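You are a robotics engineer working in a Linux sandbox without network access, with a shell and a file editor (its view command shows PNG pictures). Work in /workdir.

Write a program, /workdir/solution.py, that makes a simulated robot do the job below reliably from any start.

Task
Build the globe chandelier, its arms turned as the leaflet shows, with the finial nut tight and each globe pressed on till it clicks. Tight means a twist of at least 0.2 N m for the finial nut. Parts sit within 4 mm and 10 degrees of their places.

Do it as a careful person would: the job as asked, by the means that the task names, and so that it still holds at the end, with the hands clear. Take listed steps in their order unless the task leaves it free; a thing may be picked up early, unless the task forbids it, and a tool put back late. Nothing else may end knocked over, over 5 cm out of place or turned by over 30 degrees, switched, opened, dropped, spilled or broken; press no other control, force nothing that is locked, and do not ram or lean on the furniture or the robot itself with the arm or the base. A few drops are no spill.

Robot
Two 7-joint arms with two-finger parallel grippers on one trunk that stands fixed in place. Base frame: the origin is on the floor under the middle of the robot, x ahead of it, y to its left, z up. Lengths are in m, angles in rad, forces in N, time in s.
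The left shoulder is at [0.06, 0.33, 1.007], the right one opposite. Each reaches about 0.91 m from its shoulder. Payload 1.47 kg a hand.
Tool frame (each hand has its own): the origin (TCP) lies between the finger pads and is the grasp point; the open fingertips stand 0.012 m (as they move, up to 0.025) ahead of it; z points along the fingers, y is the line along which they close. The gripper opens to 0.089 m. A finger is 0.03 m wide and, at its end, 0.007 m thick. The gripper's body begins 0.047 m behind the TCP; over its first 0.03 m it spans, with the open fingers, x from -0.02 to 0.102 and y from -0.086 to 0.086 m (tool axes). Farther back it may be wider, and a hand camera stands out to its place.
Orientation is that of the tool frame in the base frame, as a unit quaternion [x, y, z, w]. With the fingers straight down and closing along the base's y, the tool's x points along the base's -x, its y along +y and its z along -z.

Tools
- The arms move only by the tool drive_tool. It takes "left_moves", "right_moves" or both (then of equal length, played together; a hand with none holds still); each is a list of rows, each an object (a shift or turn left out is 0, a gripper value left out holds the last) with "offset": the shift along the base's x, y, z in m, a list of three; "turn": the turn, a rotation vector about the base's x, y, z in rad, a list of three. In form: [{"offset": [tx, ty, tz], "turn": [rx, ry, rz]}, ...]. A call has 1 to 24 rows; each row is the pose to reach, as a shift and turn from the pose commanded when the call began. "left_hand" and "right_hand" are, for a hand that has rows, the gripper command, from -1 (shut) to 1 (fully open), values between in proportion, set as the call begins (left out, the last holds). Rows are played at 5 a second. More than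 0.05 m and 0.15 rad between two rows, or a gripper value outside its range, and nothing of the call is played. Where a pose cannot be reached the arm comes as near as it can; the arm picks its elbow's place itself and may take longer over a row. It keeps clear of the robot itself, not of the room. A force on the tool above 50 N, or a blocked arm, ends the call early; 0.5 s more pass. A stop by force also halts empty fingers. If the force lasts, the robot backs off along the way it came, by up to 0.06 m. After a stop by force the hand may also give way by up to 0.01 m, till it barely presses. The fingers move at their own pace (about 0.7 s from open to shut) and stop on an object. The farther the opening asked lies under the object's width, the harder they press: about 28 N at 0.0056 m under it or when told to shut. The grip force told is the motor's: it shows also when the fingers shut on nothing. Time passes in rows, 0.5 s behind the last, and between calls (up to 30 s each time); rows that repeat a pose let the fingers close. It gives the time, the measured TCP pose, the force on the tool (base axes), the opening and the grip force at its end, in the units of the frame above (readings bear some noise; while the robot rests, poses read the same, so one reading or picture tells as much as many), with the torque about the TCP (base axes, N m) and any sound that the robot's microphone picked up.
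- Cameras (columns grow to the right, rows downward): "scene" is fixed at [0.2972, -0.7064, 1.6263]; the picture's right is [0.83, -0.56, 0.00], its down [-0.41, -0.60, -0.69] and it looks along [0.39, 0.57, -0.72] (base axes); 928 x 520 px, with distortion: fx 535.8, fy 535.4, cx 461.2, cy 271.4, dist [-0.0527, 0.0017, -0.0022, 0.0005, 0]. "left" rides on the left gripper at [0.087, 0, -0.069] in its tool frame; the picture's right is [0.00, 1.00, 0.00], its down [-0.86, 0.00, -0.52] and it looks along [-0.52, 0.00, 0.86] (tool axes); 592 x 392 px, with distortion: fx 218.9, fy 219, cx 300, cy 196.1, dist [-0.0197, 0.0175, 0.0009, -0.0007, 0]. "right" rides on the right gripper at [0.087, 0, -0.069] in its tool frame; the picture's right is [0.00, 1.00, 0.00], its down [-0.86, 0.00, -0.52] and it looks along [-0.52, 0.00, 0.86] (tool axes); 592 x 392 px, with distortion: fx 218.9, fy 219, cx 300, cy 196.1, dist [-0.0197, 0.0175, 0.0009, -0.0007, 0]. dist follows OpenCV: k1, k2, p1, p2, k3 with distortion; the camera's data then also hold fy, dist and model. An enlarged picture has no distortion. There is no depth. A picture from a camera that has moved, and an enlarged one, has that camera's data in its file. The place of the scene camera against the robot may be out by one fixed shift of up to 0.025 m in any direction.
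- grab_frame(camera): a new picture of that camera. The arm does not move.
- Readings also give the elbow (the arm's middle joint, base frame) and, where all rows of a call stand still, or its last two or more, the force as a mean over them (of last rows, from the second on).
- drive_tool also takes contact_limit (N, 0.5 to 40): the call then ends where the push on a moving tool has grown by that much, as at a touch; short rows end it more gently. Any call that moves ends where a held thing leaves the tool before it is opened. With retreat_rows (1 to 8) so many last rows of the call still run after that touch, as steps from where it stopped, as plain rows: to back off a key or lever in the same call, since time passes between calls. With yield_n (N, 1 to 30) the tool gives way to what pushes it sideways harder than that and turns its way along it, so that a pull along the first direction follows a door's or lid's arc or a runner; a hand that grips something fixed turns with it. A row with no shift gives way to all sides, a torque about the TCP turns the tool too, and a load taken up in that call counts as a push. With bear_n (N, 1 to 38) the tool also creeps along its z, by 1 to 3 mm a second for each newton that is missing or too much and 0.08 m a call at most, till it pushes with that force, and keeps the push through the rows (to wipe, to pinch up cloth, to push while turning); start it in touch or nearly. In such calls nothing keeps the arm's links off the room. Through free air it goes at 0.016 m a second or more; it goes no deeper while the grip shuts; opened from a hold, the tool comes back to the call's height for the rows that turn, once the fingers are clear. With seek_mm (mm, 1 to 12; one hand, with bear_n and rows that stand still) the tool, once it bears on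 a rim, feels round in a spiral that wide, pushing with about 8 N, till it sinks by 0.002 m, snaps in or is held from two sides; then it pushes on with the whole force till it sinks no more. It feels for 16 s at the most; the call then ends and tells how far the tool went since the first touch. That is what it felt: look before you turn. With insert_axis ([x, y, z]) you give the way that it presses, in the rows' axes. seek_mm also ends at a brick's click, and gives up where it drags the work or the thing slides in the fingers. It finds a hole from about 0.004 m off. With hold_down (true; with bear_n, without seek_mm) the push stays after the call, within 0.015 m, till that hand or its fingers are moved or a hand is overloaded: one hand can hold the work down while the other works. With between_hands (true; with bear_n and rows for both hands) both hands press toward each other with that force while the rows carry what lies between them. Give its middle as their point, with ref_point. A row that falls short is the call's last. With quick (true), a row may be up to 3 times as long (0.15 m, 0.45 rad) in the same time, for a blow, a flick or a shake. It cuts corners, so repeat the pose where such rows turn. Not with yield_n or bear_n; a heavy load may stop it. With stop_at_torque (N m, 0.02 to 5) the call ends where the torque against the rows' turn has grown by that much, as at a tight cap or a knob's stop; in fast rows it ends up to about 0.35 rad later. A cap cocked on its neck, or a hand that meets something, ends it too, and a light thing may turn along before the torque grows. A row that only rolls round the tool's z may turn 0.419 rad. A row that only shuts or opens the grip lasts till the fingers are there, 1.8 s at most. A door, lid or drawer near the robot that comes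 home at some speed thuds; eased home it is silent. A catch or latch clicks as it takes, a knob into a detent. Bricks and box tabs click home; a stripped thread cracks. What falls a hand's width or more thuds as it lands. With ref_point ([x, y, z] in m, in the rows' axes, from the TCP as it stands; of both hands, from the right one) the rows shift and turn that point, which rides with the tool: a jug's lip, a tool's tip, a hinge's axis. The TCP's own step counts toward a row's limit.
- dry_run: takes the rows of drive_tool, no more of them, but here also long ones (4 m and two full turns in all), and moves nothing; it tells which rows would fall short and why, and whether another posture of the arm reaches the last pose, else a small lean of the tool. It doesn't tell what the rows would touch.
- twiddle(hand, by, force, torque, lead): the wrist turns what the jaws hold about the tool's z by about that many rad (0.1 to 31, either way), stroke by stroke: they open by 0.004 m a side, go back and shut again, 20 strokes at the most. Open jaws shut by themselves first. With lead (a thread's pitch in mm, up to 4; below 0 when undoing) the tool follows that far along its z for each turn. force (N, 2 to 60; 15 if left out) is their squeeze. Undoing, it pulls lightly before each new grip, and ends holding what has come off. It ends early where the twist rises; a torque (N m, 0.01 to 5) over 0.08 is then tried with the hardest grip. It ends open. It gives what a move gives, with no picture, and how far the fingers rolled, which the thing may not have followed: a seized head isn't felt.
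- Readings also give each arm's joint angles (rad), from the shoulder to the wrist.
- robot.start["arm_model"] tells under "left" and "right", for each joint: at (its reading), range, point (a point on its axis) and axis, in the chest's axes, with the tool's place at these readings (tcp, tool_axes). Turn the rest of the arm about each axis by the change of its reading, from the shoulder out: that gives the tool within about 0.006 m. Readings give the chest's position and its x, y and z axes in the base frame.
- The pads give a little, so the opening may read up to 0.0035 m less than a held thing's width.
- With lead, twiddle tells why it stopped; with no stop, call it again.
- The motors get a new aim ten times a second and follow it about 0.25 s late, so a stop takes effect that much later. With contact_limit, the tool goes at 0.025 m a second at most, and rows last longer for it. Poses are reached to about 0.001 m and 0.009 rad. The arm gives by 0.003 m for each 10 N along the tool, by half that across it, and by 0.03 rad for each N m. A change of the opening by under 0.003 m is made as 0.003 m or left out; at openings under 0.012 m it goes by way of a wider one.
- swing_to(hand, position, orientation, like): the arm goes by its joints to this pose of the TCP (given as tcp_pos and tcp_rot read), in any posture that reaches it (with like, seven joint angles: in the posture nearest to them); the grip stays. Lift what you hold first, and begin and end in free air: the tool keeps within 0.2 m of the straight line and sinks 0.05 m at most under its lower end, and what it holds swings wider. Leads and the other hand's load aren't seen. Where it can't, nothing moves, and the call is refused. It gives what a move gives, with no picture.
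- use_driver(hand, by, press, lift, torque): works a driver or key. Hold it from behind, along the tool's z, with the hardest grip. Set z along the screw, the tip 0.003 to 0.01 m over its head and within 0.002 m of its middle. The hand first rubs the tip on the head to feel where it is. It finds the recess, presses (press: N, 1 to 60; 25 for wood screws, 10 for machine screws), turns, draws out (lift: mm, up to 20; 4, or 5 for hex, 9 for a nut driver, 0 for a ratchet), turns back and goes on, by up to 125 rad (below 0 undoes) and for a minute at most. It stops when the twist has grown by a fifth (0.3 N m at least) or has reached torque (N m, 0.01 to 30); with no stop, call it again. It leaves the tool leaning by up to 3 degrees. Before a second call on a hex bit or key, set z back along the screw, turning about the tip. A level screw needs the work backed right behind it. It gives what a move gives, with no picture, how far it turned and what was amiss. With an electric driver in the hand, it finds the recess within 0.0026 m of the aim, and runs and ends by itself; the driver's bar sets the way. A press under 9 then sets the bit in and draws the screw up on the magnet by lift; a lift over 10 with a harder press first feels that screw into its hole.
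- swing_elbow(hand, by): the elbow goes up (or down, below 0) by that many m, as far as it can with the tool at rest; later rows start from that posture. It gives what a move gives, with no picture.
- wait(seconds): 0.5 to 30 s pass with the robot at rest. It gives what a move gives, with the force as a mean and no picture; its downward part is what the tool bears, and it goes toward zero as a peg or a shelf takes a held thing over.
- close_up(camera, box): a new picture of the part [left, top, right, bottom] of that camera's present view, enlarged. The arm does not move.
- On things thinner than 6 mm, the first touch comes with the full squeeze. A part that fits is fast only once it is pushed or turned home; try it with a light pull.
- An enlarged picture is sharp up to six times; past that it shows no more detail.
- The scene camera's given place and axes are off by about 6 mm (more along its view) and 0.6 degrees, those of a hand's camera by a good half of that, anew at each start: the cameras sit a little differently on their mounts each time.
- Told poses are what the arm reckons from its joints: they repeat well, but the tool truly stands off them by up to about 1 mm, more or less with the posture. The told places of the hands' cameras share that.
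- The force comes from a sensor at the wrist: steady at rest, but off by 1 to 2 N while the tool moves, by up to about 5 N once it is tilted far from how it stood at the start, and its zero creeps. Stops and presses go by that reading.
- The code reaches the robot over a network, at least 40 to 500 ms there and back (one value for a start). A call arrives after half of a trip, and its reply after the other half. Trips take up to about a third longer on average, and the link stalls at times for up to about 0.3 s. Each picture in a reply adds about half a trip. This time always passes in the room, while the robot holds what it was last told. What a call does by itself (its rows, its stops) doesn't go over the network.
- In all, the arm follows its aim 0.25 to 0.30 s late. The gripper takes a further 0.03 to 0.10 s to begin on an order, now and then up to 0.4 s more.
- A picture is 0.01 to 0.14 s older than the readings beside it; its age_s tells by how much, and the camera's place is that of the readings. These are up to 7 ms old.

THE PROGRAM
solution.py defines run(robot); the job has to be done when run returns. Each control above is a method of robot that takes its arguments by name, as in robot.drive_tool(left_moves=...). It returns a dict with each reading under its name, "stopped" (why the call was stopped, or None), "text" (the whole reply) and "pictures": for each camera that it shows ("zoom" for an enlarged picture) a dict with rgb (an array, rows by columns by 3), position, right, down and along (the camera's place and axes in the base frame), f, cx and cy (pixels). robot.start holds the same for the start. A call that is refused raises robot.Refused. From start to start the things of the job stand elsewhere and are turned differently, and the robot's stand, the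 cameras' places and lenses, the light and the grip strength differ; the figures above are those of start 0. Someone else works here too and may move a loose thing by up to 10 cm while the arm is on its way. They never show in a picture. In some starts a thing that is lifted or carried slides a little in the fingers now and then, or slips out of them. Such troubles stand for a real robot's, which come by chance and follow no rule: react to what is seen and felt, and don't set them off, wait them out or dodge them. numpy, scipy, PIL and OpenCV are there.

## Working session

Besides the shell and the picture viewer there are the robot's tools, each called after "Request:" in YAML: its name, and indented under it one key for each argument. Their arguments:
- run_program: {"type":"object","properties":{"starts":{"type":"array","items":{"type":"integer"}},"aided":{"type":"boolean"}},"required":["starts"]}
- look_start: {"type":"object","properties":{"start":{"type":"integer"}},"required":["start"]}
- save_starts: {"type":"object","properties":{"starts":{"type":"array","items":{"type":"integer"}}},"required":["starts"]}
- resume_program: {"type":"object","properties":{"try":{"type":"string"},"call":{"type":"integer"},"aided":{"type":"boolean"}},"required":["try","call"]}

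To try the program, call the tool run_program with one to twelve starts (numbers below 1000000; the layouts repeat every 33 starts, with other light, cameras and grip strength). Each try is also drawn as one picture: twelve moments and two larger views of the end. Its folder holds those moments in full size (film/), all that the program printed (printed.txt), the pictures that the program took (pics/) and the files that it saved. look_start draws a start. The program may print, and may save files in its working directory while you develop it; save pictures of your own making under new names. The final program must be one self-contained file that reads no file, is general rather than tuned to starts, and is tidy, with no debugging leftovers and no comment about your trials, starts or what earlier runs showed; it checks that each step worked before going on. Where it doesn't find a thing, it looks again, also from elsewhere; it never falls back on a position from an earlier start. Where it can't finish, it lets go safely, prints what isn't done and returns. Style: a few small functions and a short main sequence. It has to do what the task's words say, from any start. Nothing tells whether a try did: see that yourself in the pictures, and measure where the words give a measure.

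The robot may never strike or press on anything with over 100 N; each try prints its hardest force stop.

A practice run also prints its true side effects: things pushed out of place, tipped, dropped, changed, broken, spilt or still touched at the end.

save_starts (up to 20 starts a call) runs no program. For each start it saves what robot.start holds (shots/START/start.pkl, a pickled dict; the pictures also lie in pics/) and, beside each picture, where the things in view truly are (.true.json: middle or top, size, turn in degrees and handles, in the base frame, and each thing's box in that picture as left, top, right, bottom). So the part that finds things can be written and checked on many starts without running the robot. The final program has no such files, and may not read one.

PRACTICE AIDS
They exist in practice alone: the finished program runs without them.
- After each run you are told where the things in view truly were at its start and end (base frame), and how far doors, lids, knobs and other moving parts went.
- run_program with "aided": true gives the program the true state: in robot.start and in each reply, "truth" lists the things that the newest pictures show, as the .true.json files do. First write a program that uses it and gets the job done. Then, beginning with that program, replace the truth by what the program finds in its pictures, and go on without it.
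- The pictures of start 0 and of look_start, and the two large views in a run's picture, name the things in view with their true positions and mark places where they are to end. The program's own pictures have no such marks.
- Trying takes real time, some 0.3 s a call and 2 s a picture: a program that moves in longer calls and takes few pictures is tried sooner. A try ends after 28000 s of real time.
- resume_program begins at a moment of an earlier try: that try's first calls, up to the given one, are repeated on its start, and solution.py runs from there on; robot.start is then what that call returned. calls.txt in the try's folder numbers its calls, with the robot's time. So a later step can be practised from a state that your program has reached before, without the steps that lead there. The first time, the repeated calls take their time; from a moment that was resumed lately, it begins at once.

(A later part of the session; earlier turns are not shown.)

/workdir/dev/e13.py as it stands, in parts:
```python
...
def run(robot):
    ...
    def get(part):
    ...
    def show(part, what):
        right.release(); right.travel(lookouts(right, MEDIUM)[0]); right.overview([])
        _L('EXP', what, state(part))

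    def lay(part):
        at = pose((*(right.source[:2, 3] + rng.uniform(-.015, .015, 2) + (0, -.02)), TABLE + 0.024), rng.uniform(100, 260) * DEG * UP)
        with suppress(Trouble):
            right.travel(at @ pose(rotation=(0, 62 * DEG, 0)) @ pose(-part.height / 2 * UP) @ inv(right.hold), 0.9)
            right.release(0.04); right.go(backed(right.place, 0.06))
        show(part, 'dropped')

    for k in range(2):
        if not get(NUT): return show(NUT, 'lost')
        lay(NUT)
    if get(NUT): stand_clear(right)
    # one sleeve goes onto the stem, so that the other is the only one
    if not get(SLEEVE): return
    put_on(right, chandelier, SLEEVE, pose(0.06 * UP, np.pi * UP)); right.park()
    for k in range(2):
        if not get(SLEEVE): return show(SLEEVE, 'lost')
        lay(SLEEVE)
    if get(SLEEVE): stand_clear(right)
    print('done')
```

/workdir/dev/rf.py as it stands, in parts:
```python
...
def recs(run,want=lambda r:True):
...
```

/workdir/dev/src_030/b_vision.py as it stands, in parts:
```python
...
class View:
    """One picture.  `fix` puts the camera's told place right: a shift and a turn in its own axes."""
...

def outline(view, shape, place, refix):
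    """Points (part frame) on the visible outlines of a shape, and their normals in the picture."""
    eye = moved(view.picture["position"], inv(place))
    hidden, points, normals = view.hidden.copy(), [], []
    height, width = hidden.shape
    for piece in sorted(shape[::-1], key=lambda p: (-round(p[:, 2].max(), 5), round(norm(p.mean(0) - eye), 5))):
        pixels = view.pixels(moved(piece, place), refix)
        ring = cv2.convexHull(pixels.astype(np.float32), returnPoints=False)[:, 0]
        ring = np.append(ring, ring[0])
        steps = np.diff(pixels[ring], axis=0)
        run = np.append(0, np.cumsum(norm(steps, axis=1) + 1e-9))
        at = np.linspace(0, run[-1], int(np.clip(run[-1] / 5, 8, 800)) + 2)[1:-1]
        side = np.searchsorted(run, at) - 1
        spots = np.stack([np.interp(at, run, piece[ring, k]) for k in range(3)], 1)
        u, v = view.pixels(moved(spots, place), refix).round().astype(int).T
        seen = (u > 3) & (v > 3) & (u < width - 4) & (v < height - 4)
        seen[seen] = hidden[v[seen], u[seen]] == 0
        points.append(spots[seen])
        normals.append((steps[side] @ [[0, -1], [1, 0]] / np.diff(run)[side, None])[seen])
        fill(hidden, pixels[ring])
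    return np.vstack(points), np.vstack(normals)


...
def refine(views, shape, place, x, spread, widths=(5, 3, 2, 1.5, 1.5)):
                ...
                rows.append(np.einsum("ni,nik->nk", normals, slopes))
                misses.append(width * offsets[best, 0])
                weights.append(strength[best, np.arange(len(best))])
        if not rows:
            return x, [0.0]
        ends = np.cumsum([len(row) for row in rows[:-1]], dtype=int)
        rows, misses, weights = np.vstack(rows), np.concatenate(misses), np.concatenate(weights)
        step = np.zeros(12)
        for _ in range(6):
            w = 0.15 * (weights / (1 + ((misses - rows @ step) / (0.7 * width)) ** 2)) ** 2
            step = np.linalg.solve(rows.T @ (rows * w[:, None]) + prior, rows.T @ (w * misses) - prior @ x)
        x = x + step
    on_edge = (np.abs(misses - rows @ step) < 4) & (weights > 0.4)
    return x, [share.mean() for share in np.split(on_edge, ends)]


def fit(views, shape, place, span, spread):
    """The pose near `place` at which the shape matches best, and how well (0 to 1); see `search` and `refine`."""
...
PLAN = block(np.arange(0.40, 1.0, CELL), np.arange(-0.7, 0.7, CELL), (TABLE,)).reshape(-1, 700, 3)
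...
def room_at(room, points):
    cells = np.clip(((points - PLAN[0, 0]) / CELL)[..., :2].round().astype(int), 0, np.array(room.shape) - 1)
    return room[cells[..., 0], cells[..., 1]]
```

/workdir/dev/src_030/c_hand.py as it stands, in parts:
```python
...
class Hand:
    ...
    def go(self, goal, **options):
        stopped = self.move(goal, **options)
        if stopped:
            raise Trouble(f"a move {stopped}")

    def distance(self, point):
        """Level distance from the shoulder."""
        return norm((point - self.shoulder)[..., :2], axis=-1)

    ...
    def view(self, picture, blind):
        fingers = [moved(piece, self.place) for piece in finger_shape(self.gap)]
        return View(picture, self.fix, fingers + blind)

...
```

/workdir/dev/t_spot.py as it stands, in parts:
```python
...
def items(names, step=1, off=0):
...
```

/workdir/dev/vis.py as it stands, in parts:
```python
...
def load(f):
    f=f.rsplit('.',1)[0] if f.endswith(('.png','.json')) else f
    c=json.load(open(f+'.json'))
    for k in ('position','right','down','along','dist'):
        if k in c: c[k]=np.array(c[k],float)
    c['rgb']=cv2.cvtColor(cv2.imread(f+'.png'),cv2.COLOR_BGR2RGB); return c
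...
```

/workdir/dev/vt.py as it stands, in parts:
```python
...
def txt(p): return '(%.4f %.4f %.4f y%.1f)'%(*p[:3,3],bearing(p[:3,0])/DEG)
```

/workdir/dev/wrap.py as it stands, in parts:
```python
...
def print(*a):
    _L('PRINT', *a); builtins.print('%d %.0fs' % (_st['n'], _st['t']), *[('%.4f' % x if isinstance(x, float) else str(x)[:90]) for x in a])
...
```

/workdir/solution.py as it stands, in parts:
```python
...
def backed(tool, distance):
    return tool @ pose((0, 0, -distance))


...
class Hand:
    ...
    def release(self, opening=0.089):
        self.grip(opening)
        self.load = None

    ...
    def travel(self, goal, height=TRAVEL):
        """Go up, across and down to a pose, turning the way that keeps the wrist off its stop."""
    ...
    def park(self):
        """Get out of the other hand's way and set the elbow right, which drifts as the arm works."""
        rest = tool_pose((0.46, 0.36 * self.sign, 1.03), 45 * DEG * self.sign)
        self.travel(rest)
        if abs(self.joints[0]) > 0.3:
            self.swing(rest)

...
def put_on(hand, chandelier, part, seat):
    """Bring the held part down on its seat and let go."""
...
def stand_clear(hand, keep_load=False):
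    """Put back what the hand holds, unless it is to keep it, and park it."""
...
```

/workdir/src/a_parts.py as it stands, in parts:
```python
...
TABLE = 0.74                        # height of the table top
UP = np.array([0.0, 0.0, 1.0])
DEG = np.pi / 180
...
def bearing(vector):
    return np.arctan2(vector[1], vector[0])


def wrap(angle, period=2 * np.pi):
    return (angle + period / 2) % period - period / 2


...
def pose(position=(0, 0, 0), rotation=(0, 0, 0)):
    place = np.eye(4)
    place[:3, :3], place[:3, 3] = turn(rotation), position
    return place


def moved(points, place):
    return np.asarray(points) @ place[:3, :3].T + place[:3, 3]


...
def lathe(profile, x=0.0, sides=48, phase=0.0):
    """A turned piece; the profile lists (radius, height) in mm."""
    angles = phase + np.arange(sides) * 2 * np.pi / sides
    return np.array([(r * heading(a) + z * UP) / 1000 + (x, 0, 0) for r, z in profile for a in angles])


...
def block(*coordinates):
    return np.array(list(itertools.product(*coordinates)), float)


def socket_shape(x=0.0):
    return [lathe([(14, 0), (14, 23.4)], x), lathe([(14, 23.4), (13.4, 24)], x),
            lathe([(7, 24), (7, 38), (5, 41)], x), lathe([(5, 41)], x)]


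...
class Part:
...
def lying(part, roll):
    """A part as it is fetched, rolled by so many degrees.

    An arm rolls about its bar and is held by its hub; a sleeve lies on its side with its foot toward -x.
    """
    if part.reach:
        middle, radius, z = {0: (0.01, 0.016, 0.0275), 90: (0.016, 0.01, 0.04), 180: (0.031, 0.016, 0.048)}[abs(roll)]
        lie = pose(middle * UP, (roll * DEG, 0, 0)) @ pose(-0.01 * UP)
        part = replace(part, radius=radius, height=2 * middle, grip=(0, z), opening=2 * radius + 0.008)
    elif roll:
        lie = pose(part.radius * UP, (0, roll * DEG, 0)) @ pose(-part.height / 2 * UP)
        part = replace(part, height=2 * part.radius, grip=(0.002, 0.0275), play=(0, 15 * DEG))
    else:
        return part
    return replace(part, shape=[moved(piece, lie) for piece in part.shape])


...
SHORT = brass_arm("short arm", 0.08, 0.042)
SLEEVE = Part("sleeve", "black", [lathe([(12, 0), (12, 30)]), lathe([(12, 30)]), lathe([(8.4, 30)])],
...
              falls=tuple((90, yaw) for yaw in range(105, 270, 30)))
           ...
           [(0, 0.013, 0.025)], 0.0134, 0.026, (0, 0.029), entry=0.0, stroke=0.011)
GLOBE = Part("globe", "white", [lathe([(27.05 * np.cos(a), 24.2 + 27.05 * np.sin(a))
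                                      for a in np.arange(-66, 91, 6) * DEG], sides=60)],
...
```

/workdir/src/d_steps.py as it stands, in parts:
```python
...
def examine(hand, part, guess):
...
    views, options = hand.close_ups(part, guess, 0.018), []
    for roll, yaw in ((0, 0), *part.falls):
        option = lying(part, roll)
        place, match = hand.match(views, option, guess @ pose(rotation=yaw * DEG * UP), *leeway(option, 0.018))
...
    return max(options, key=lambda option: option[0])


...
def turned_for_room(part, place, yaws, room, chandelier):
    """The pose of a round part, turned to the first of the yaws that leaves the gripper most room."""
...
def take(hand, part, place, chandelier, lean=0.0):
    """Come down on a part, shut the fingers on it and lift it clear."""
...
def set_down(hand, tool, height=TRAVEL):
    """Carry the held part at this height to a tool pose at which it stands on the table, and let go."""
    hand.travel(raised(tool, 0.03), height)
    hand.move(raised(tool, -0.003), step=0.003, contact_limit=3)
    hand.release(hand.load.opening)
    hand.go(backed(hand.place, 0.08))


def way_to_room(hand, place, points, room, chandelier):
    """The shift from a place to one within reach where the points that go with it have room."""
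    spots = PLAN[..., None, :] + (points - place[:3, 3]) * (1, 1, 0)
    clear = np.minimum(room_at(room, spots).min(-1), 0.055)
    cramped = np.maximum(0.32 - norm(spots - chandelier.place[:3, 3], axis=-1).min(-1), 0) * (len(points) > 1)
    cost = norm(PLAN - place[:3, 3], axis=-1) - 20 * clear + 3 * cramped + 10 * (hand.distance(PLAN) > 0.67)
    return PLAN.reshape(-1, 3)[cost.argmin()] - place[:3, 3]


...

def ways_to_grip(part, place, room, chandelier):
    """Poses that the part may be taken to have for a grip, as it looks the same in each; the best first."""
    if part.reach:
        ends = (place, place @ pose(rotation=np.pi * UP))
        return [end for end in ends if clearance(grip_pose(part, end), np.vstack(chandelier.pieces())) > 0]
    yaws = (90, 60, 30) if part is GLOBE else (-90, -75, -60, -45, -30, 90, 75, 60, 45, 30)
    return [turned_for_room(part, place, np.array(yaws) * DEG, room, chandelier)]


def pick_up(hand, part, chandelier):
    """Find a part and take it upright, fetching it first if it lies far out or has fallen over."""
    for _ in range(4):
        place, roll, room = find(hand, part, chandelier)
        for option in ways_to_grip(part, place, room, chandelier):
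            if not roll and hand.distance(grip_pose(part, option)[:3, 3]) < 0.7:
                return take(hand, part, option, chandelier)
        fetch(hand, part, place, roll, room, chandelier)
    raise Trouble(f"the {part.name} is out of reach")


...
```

View /tmp/o.png

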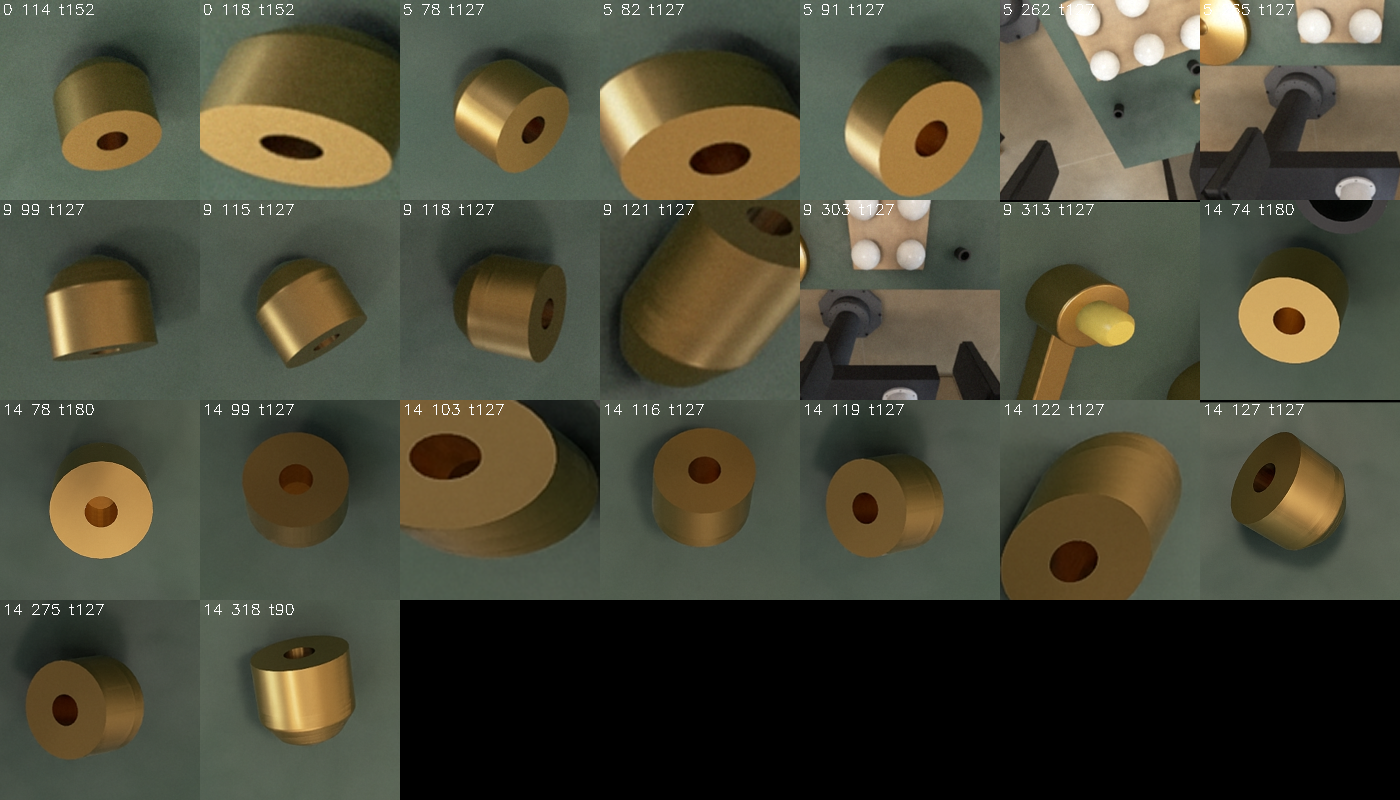

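```bash
cd /workdir
python - <<'EOF'
def sub(f, old, new):
    s = open(f).read(); assert s.count(old) == 1, (f, old, s.count(old)); open(f, 'w').write(s.replace(old, new))
a, b, c, d = 'src/a_parts.py', 'src/b_vision.py', 'src/c_hand.py', 'src/d_steps.py'
s = open(a).read(); old = s[s.index('SLEEVE = Part'):s.index('GLOBE = Part')]
sub(a, old, '''SLEEVE = Part("sleeve", "black", [lathe([(12, 0), (12, 30)])] + end_face(12, 8.4, 0) + end_face(12, 8.4, 30),
              [(0, 0.015, 0.026)], 0.012, 0.03, (0, 0.035), stroke=0.082,
              falls=tuple((90, yaw) for yaw in range(105, 270, 30)))
NUT = Part("finial nut", "brass",
           [lathe([(13.4, 0), (13.4, 17)]), lathe([(13.4, 17), (8.9, 23.1), (0, 26)])] + end_face(13.4, 4.2, 0),
           [(0, 0.013, 0.025)], 0.0134, 0.026, (0, 0.029), entry=0.0, stroke=0.011,
           falls=((180, 180), *itertools.product((90, 127, 152), range(15, 360, 30))))
''')
sub(a, '''def socket_shape(x=0.0):''', '''def end_face(radius, bore, z):
    return [lathe([(radius, z)]), lathe([(bore, z)])]


def socket_shape(x=0.0):''')
sub(a, 'a sleeve lies on its side with its foot toward -x.', 'a round part rolls about y, its top toward x.')
sub(a, 'grip=(0.002, 0.0275)', 'grip=(0.004, 0.0275)')
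sub(b, '''def outline(view, shape, place, refix):
    """Points (part frame) on the visible outlines of a shape, and their normals in the picture."""
    eye = moved(view.picture["position"], inv(place))
    hidden, points, normals = view.hidden.copy(), [], []
    height, width = hidden.shape
    for piece in sorted(shape[::-1], key=lambda p: (-round(p[:, 2].max(), 5), round(norm(p.mean(0) - eye), 5))):
''', '''def front_to_back(shape, eye):
    """The pieces in the order in which they hide each other: the higher first, or if on one axis, the nearer."""
    scattered = np.linalg.matrix_rank([piece.mean(0) - shape[0].mean(0) for piece in shape], 1e-6) > 1
    return sorted(shape[::-1], key=lambda p: (-round(p[:, 2].max(), 5) * scattered, round(norm(p.mean(0) - eye), 5)))


def outline(view, shape, place, refix):
    """Points (part frame) on the visible outlines of a shape, and their normals in the picture."""
    hidden, points, normals = view.hidden.copy(), [], []
    height, width = hidden.shape
    for piece in front_to_back(shape, moved(view.picture["position"], inv(place))):
''')
EOF
cd dev; cat > t_nut.py <<'EOF'
from vt import *
def leeway(part, slack):
    height, yaw = part.play
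    return (slack, slack, height, 0, 0, yaw), (slack, slack, height + 0.0015, 0, 0, 3 * yaw)
seen = {}
for run, i, who, p, fix, h, guess, t in pickle.load(open('nuts.pkl', 'rb')):
    k = (run, t[3], t[4], tuple(np.round(p['position'], 1)))
    if k in seen or 'dist' in p or who != 'find': continue
    seen[k] = 1; v = View(p, fix); v.hidden = h; out = []; t0 = time.time(); guess = pose((*guess[:2, 3], TABLE))
    for roll, yaw in ((0, 0), *NUT.falls):
        o = lying(NUT, roll); pl, q = fit([v], o.shape, guess @ pose(rotation=yaw * DEG * UP), *leeway(o, 0.018)); out.append((q, roll, pl))
    best = {r: max((o for o in out if o[1] == r), key=lambda o: o[0]) for r in (0, 90, 127, 152, 180)}
    q, r, pl = max(out, key=lambda o: o[0])
    print(run[9:], i, 'truth', t[:2], t[4], '->', r, txt(pl), ' '.join('%d:%.2f' % (r, o[0]) for r, o in best.items()), '%.1fs' % (time.time() - t0), flush=True)
EOF
python t_nut.py
```

```text
0 114 truth [0.707, -0.487] 152.0 -> 152 (0.7080 -0.4863 0.7402 y-154.5) 0:0.41 90:0.80 127:0.62 152:1.00 180:0.26 2.5s
0 118 truth [0.707, -0.487] 152.0 -> 152 (0.7049 -0.4822 0.7397 y-154.9) 0:0.53 90:0.81 127:0.69 152:1.00 180:0.50 1.9s
5 78 truth [0.724, -0.475] 127.0 -> 127 (0.7258 -0.4755 0.7407 y-118.5) 0:0.56 90:0.70 127:0.99 152:0.73 180:0.44 2.2s
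5 82 truth [0.724, -0.475] 127.0 -> 127 (0.7269 -0.4769 0.7406 y-117.7) 0:0.55 90:0.75 127:0.99 152:0.55 180:0.48 2.6s
5 91 truth [0.724, -0.475] 127.0 -> 127 (0.7281 -0.4793 0.7406 y-117.1) 0:0.50 90:0.80 127:1.00 152:0.53 180:0.43 2.4s
5 262 truth [0.724, -0.475] 127.0 -> 90 (0.7114 -0.4567 0.7400 y75.3) 0:0.39 90:0.50 127:0.42 152:0.44 180:0.34 2.2s
5 265 truth [0.724, -0.475] 127.0 -> 127 (0.7394 -0.4834 0.7399 y53.2) 0:0.38 90:0.43 127:0.46 152:0.45 180:0.33 2.4s
9 99 truth [0.683, -0.526] 127.0 -> 127 (0.6834 -0.5267 0.7403 y173.6) 0:0.54 90:0.63 127:0.89 152:0.65 180:0.42 2.4s
9 115 truth [0.683, -0.526] 127.0 -> 127 (0.6841 -0.5263 0.7403 y173.6) 0:0.62 90:0.72 127:0.99 152:0.66 180:0.61 2.9s
9 118 truth [0.683, -0.526] 127.0 -> 127 (0.6830 -0.5267 0.7403 y173.5) 0:0.59 90:0.77 127:0.99 152:0.67 180:0.54 2.2s
9 121 truth [0.683, -0.526] 127.0 -> 127 (0.6831 -0.5267 0.7402 y173.3) 0:0.57 90:0.81 127:0.99 152:0.77 180:0.50 2.2s
9 303 truth [0.703, -0.581] 127.0 -> 127 (0.7065 -0.5868 0.7400 y138.0) 0:0.33 90:0.48 127:0.54 152:0.41 180:0.29 2.7s
14 74 truth [0.676, -0.454] 180.0 -> 180 (0.6740 -0.4534 0.7411 y-178.6) 0:0.80 90:0.83 127:0.60 152:0.57 180:0.99 2.4s
14 99 truth [0.669, -0.484] 127.0 -> 127 (0.6668 -0.4834 0.7410 y-37.7) 0:0.42 90:0.70 127:0.99 152:0.76 180:0.48 2.2s
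14 103 truth [0.669, -0.484] 127.0 -> 127 (0.6642 -0.4839 0.7405 y-39.0) 0:0.50 90:0.72 127:1.00 152:0.71 180:0.48 2.1s
14 116 truth [0.669, -0.484] 127.0 -> 127 (0.6677 -0.4829 0.7410 y-37.6) 0:0.50 90:0.63 127:0.97 152:0.69 180:0.50 2.4s
14 119 truth [0.669, -0.484] 127.0 -> 127 (0.6669 -0.4833 0.7407 y-38.5) 0:0.44 90:0.52 127:0.98 152:0.55 180:0.43 2.5s
14 122 truth [0.669, -0.484] 127.0 -> 127 (0.6665 -0.4836 0.7403 y-38.4) 0:0.49 90:0.64 127:0.99 152:0.71 180:0.34 2.3s
14 275 truth [0.669, -0.484] 127.0 -> 127 (0.6668 -0.4838 0.7409 y-38.4) 0:0.43 90:0.52 127:0.98 152:0.52 180:0.46 2.2s
14 318 truth [0.654, -0.498] 90.0 -> 90 (0.6541 -0.4965 0.7405 y-34.1) 0:0.68 90:0.99 127:0.63 152:0.68 180:0.62 2.4s
```

```bash
cd /workdir; python - <<'EOF'
def sub(f, old, new):
    s = open(f).read(); assert s.count(old) == 1, (f, old, s.count(old)); open(f, 'w').write(s.replace(old, new))
a, b, c, d = 'src/a_parts.py', 'src/b_vision.py', 'src/c_hand.py', 'src/d_steps.py'
s = open(d).read(); old = s[s.index('def way_to_room'):s.index('def ways_to_grip')]
sub(d, old, '''def way_to_room(hand, place, points, room, chandelier, reach):
    """The shift from a place to one within `reach` of the shoulder where the points that go with it have room."""
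    spots = PLAN[..., None, :] + (points - place[:3, 3]) * (1, 1, 0)
    clear = np.minimum(room_at(room, spots).min(-1), 0.055)
    cramped = np.maximum(0.32 - norm(spots - chandelier.place[:3, 3], axis=-1).min(-1), 0) * (len(points) > 1)
    cost = norm(PLAN - place[:3, 3], axis=-1) - 20 * clear + 3 * cramped + 10 * (hand.distance(PLAN) > reach)
    return PLAN.reshape(-1, 3)[cost.argmin()] - place[:3, 3]


def righting(part, place, roll):
    """The turn about its middle that brings a fallen part a step nearer to upright, once it is let go.

    A round part is also turned to lie across the arm, so that the hand can lean to either end of it.
    """
    if part.reach:
        return pose(rotation=(-np.sign(roll) * 45 * DEG, 0, 0))
    tilt = {180: 127, 152: 87, 127: 87, 90: 25}.get(roll, roll)
    across = wrap(90 * DEG - bearing(place[:3, 0]), np.pi)
    return pose(rotation=across * UP) @ pose(rotation=(0, (tilt - roll) * DEG, 0))


def fetch(hand, part, place, roll, room, chandelier):
    """Bring a part to a free place within reach of an upright grip; one that has fallen over is righted there."""
    if part.reach or roll and hand.distance(moved((0.13, 0, 0), place)) > 0.7:      # lean to its other end
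        roll, place = -roll, place @ pose(rotation=np.pi * UP)
    elif not roll:
        yaws = bearing(hand.shoulder - place[:3, 3]) + np.array([0, -20, 20, -40, 40]) * DEG
        place = turned_for_room(part, place, yaws, room, chandelier)
    part = lying(part, roll)
    take(hand, part, place, chandelier, -30 * DEG)
    tool, middle, reach = hand.source, hand.hold @ pose(part.height / 2 * UP), 0.67
    points = moved(block(np.unique(np.linspace(-1, 1, 15) * part.reach), (0,), (0,)), place)
    if roll:        # the gripper's body or its camera then comes close to the table
        tool = tool @ middle @ righting(part, place, roll) @ inv(middle)
        low, reach = (((0, 0, -0.16), 0.67) if part.reach else ((0.1, 0, -0.05), 0.62))
        points = np.vstack([points, moved(np.outer((0.5, 1), low), tool)])
    set_down(hand, pose(way_to_room(hand, place, points, room, chandelier, reach)) @ tool, hand.place[2, 3])


''')
sub(d, '''    for _ in range(4):
        place, roll, room = find''', '''    for _ in range(6):
        place, roll, room = find''')
sub(d, '''        options.append((match, place, roll))
''', '''        if not roll and match > 0.95:
            return match, place, roll
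        options.append((match, place, roll))
''')
sub(d, '''    """Match, pose and roll of the way of lying that fits best near a guess."""''', '''    """Match, pose and roll of the way of lying that fits best near a guess; upright if that fits fully."""''')
EOF
cat > dev/t_reg.py <<'EOF'
from rf import *
import collections
P = {p.name: p for p in (SLEEVE, NUT)}; D = collections.defaultdict(list)
for run in sys.argv[1:]:
    for r in recs(run, lambda r: r['kind'] == 'fit'):
        shape, place, span, spread, (p0, q0) = r['rest']
        if q0 < .6 or r['name'][1] in ('fit', 'find') and r['name'][0] not in P or len(span) > 5 and span[5] > 0.2: continue
        shape = P[r['name'][0]].shape if r['name'][0] in P else [np.array(s, float) for s in shape]
        p, q = fit(r['views'], shape, place, span, spread); D[r['name']].append((norm((p - p0)[:3, 3]) * 1000, q - q0))
for k, v in D.items(): v = np.array(v); print(k, len(v), 'max shift %.2f mm' % v[:, 0].max(), 'dq %.2f..%.2f' % (v[:, 1].min(), v[:, 1].max()))
EOF
cd dev; timeout 550 python t_reg.py 030_start131071 030_start271828 030_start161803 030_start690069 025_start100
```

```text
('stem', 'bring_stem') 5 max shift 0.03 mm dq 0.00..0.00
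('stem', 'calibrate') 40 max shift 0.00 mm dq 0.00..0.00
('long arm', 'take') 5 max shift 0.01 mm dq -0.01..0.00
('stem', 'sight') 30 max shift 0.02 mm dq 0.00..0.00
('long arm', 'check_hold') 15 max shift 0.03 mm dq -0.03..0.02
('long arm', 'seen_on_seat') 5 max shift 0.01 mm dq -0.01..0.02
('sleeve', 'find') 11 max shift 0.04 mm dq 0.00..0.00
('sleeve', 'take') 11 max shift 0.05 mm dq -0.00..0.00
('sleeve', 'check_hold') 10 max shift 0.09 mm dq 0.00..0.00
('sleeve', 'seen_on_seat') 10 max shift 0.06 mm dq -0.00..0.01
('medium arm', 'take') 5 max shift 0.01 mm dq -0.00..0.00
('medium arm', 'check_hold') 30 max shift 0.07 mm dq -0.02..0.02
('medium arm', 'seen_on_seat') 5 max shift 0.02 mm dq -0.02..0.01
('short arm', 'take') 5 max shift 0.01 mm dq 0.00..0.00
('short arm', 'check_hold') 16 max shift 0.02 mm dq -0.01..0.01
('short arm', 'seen_on_seat') 5 max shift 0.01 mm dq -0.01..0.01
('finial nut', 'find') 7 max shift 0.12 mm dq 0.00..0.00
('finial nut', 'take') 7 max shift 0.05 mm dq 0.00..0.01
('finial nut', 'check_hold') 5 max shift 0.03 mm dq -0.01..0.00
('finial nut', 'seen_on_seat') 5 max shift 0.04 mm dq -0.02..0.00
('globe', 'take') 30 max shift 0.00 mm dq 0.00..0.00
('socket', 'sight') 30 max shift 0.00 mm dq 0.00..0.00
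('globe', 'check_hold') 30 max shift 0.00 mm dq 0.00..0.00
('globe', 'seen_on_seat') 30 max shift 0.00 mm dq 0.00..0.00
('globe', 'touch_globe') 30 max shift 0.00 mm dq 0.00..0.00
```

```bash
cd /workdir; python - <<'EOF'
s = open('dev/e13.py').read()
i = s.index('    def lay(part):')
s = s[:i] + '''    def lay(part):
        near = rng.random() < .4
        xy = (rng.uniform(.58, .62), rng.uniform(-.52, -.48)) if near else (rng.uniform(.68, .76), rng.uniform(-.5, -.45))
        at = pose((*xy, TABLE + rng.uniform(.024, .04)), (rng.choice([75, 285]) if near else rng.uniform(120, 240)) * DEG * UP)
        with suppress(Trouble):
            right.travel(at @ pose(rotation=(0, 62 * DEG, 0)) @ pose(-part.height / 2 * UP) @ inv(right.hold), 0.9)
            right.release(0.04); right.go(backed(right.place, 0.06))
        show(part, 'dropped')

    for k in range(2):      # the sleeves go onto the stem
        if not get(SLEEVE): return
        put_on(right, chandelier, SLEEVE, pose((0.06 + 0.03 * k) * UP, np.pi * UP)); right.park()
    for k in range(4):
        if not get(NUT): return show(NUT, 'lost')
        lay(NUT)
    if get(NUT): stand_clear(right)
    print('done')
'''
open('dev/e14.py', 'w').write(s)
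EOF
cat src/*.py dev/e14.py dev/wrap.py > solution.py; python -m py_compile solution.py; cat src/*.py | awk 'length>118'
```

```text
(no output)
```

Request:
run_program:
  starts: [0,5,9,14]
  aided: true

```text
start 0: the program ran to its end; ended at 1118 s after 556 calls; force stops 0; side effects: none; picture: runs/031_start0/film.png
truly, at the start (base frame, m): chandelier stem middle [0.739, 0.041, 0.835], turned -73.0 degrees; long brass arm middle [0.69, 0.315, 0.76], turned -2.0 degrees; spacer sleeve middle [0.576, -0.455, 0.755], turned -101.0 degrees; medium brass arm middle [0.728, 0.425, 0.76], turned 7.0 degrees; spacer sleeve middle [0.71, -0.396, 0.755], turned -92.0 degrees; short brass arm middle [0.673, 0.242, 0.76], turned 8.0 degrees; opal globe middle [0.569, -0.25, 0.775], turned -90.0 degrees; opal globe middle [0.654, -0.25, 0.775], turned -90.0 degrees; opal globe middle [0.739, -0.25, 0.775], turned -90.0 degrees; opal globe middle [0.569, -0.335, 0.775], turned -90.0 degrees; opal globe middle [0.654, -0.335, 0.775], turned -90.0 degrees; opal globe middle [0.739, -0.335, 0.775], turned -90.0 degrees; finial nut middle [0.758, -0.461, 0.753], turned -103.0 degrees
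truly, at the end (base frame, m): chandelier stem middle [0.572, -0.05, 0.835], turned -80.0 degrees; long brass arm middle [0.69, 0.315, 0.76], turned -2.0 degrees; spacer sleeve middle [0.573, -0.05, 0.815], turned -116.0 degrees; medium brass arm middle [0.728, 0.425, 0.76], turned 7.0 degrees; spacer sleeve middle [0.572, -0.05, 0.845], turned 97.0 degrees; short brass arm middle [0.673, 0.242, 0.76], turned 8.0 degrees; opal globe middle [0.569, -0.25, 0.775], turned -90.0 degrees; opal globe middle [0.654, -0.25, 0.775], turned -90.0 degrees; opal globe middle [0.739, -0.25, 0.775], turned -90.0 degrees; opal globe middle [0.568, -0.335, 0.775], turned -101.0 degrees; opal globe middle [0.664, -0.302, 0.776], turned -66.0 degrees; opal globe middle [0.739, -0.335, 0.775], turned -90.0 degrees; finial nut middle [0.641, -0.54, 0.753], turned 179.0 degrees
556 1118s done

start 5: the program ran to its end; ended at 611 s after 375 calls; force stops 0; side effects: none; picture: runs/031_start5/film.png
truly, at the start (base frame, m): chandelier stem middle [0.737, 0.005, 0.835], turned -77.0 degrees; long brass arm middle [0.754, 0.306, 0.76], turned -1.0 degrees; spacer sleeve middle [0.549, -0.448, 0.755], turned -65.0 degrees; medium brass arm middle [0.668, 0.429, 0.76], turned 22.0 degrees; spacer sleeve middle [0.729, -0.403, 0.755], turned -81.0 degrees; short brass arm middle [0.677, 0.204, 0.76], turned -16.0 degrees; opal globe middle [0.569, -0.25, 0.775], turned -90.0 degrees; opal globe middle [0.654, -0.25, 0.775], turned -90.0 degrees; opal globe middle [0.739, -0.25, 0.775], turned -90.0 degrees; opal globe middle [0.569, -0.335, 0.775], turned -90.0 degrees; opal globe middle [0.654, -0.335, 0.775], turned -90.0 degrees; opal globe middle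 [0.739, -0.335, 0.775], turned -90.0 degrees; finial nut middle [0.736, -0.461, 0.753], turned -88.0 degrees
truly, at the end (base frame, m): chandelier stem middle [0.571, -0.05, 0.835], turned -80.0 degrees; long brass arm middle [0.754, 0.306, 0.76], turned -1.0 degrees; spacer sleeve middle [0.571, -0.05, 0.815], turned -57.0 degrees; medium brass arm middle [0.668, 0.429, 0.76], turned 22.0 degrees; spacer sleeve middle [0.571, -0.05, 0.845], turned -64.0 degrees; short brass arm middle [0.677, 0.204, 0.76], turned -16.0 degrees; opal globe middle [0.569, -0.25, 0.775], turned -90.0 degrees; opal globe middle [0.654, -0.25, 0.775], turned -90.0 degrees; opal globe middle [0.739, -0.25, 0.775], turned -90.0 degrees; opal globe middle [0.569, -0.335, 0.775], turned -90.0 degrees; opal globe middle [0.654, -0.335, 0.775], turned -90.0 degrees; opal globe middle [0.739, -0.335, 0.775], turned -90.0 degrees; finial nut middle [0.637, -0.463, 0.753], turned -162.0 degrees
375 611s done

start 9: the program ran to its end; ended at 721 s after 413 calls; force stops 0; side effects: none; picture: runs/031_start9/film.png
truly, at the start (base frame, m): chandelier stem middle [0.682, 0.025, 0.835], turned -83.0 degrees; long brass arm middle [0.699, 0.305, 0.76], turned 5.0 degrees; spacer sleeve middle [0.567, -0.441, 0.755], turned -61.0 degrees; medium brass arm middle [0.641, 0.409, 0.76], turned 3.0 degrees; spacer sleeve middle [0.715, -0.439, 0.755], turned -66.0 degrees; short brass arm middle [0.734, 0.228, 0.76], turned 4.0 degrees; opal globe middle [0.569, -0.25, 0.775], turned -90.0 degrees; opal globe middle [0.654, -0.25, 0.775], turned -90.0 degrees; opal globe middle [0.739, -0.25, 0.775], turned -90.0 degrees; opal globe middle [0.569, -0.335, 0.775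], turned -90.0 degrees; opal globe middle [0.654, -0.335, 0.775], turned -90.0 degrees; opal globe middle [0.739, -0.335, 0.775], turned -90.0 degrees; finial nut middle [0.77, -0.443, 0.753], turned -79.0 degrees
truly, at the end (base frame, m): chandelier stem middle [0.566, -0.052, 0.835], turned -80.0 degrees; long brass arm middle [0.699, 0.305, 0.76], turned 5.0 degrees; spacer sleeve middle [0.567, -0.053, 0.815], turned -51.0 degrees; medium brass arm middle [0.641, 0.409, 0.76], turned 3.0 degrees; spacer sleeve middle [0.566, -0.053, 0.845], turned 179.0 degrees; short brass arm middle [0.734, 0.228, 0.76], turned 4.0 degrees; opal globe middle [0.569, -0.25, 0.775], turned -90.0 degrees; opal globe middle [0.654, -0.249, 0.775], turned -90.0 degrees; opal globe middle [0.739, -0.25, 0.775], turned -90.0 degrees; opal globe middle [0.569, -0.335, 0.775], turned -90.0 degrees; opal globe middle [0.664, -0.304, 0.776], turned -65.0 degrees; opal globe middle [0.739, -0.335, 0.775], turned -90.0 degrees; finial nut middle [0.616, -0.609, 0.753], turned 95.0 degrees
413 721s done

start 14: the program crashed; ended at 485 s after 310 calls; force stops 0; side effects: none; picture: runs/031_start14/film.png
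truly, at the start (base frame, m): chandelier stem middle [0.69, -0.008, 0.835], turned -103.0 degrees; long brass arm middle [0.73, 0.303, 0.76], turned 0.0 degrees; spacer sleeve middle [0.53, -0.417, 0.755], turned -117.0 degrees; medium brass arm middle [0.743, 0.413, 0.76], turned 5.0 degrees; spacer sleeve middle [0.644, -0.423, 0.755], turned -109.0 degrees; short brass arm middle [0.703, 0.136, 0.76], turned 8.0 degrees; opal globe middle [0.569, -0.25, 0.775], turned -90.0 degrees; opal globe middle [0.654, -0.25, 0.775], turned -90.0 degrees; opal globe middle [0.739, -0.25, 0.775], turned -90.0 degrees; opal globe middle [0.569, -0.335, 0.775], turned -90.0 degrees; opal globe middle [0.654, -0.335, 0.775], turned -90.0 degrees; opal globe middle [0.739, -0.335, 0.775], turned -90.0 degrees; finial nut middle [0.716, -0.446, 0.753], turned -90.0 degrees
truly, at the end (base frame, m): chandelier stem middle [0.57, -0.049, 0.835], turned -80.0 degrees; long brass arm middle [0.73, 0.303, 0.76], turned 0.0 degrees; spacer sleeve middle [0.57, -0.048, 0.845], turned 132.0 degrees; medium brass arm middle [0.743, 0.413, 0.76], turned 5.0 degrees; spacer sleeve middle [0.57, -0.048, 0.815], turned -117.0 degrees; short brass arm middle [0.703, 0.136, 0.76], turned 8.0 degrees; opal globe middle [0.569, -0.25, 0.775], turned -90.0 degrees; opal globe middle [0.654, -0.249, 0.775], turned -91.0 degrees; opal globe middle [0.739, -0.25, 0.775], turned -90.0 degrees; opal globe middle [0.569, -0.335, 0.775], turned -90.0 degrees; opal globe middle [0.664, -0.302, 0.776], turned -64.0 degrees; opal globe middle [0.739, -0.335, 0.775], turned -90.0 degrees; finial nut middle [0.664, -0.546, 0.759], turned 103.0 degrees; leaflet middle [0.9, -0.407, 0.873], turned -95.0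 degrees
Traceback (most recent call last):
  File "solution.py", line 1186, in run
    try: _run(_Proxy(robot))
         ~~~~^^^^^^^^^^^^^^^
  File "solution.py", line 1128, in run
    if get(NUT): stand_clear(right)
                 ~~~~~~~~~~~^^^^^^^
  File "solution.py", line 1044, in stand_clear
    set_down(hand, hand.source)
    ~~~~~~~~^^^^^^^^^^^^^^^^^^^
  File "solution.py", line 722, in set_down
    hand.travel(raised(tool, 0.03), height)
    ~~~~~~~~~~~^^^^^^^^^^^^^^^^^^^^^^^^^^^^
  File "solution.py", line 512, in travel
    self.go(self.aloft(self.place, height))
    ~~~~~~~^^^^^^^^^^^^^^^^^^^^^^^^^^^^^^^^
  File "solution.py", line 492, in go
    raise Trouble(f"a move {stopped}")
<run_path>.Trouble: a move stopped in row 5 (right hand): the held thing left the tool; the commanded pose is now the measured one
```

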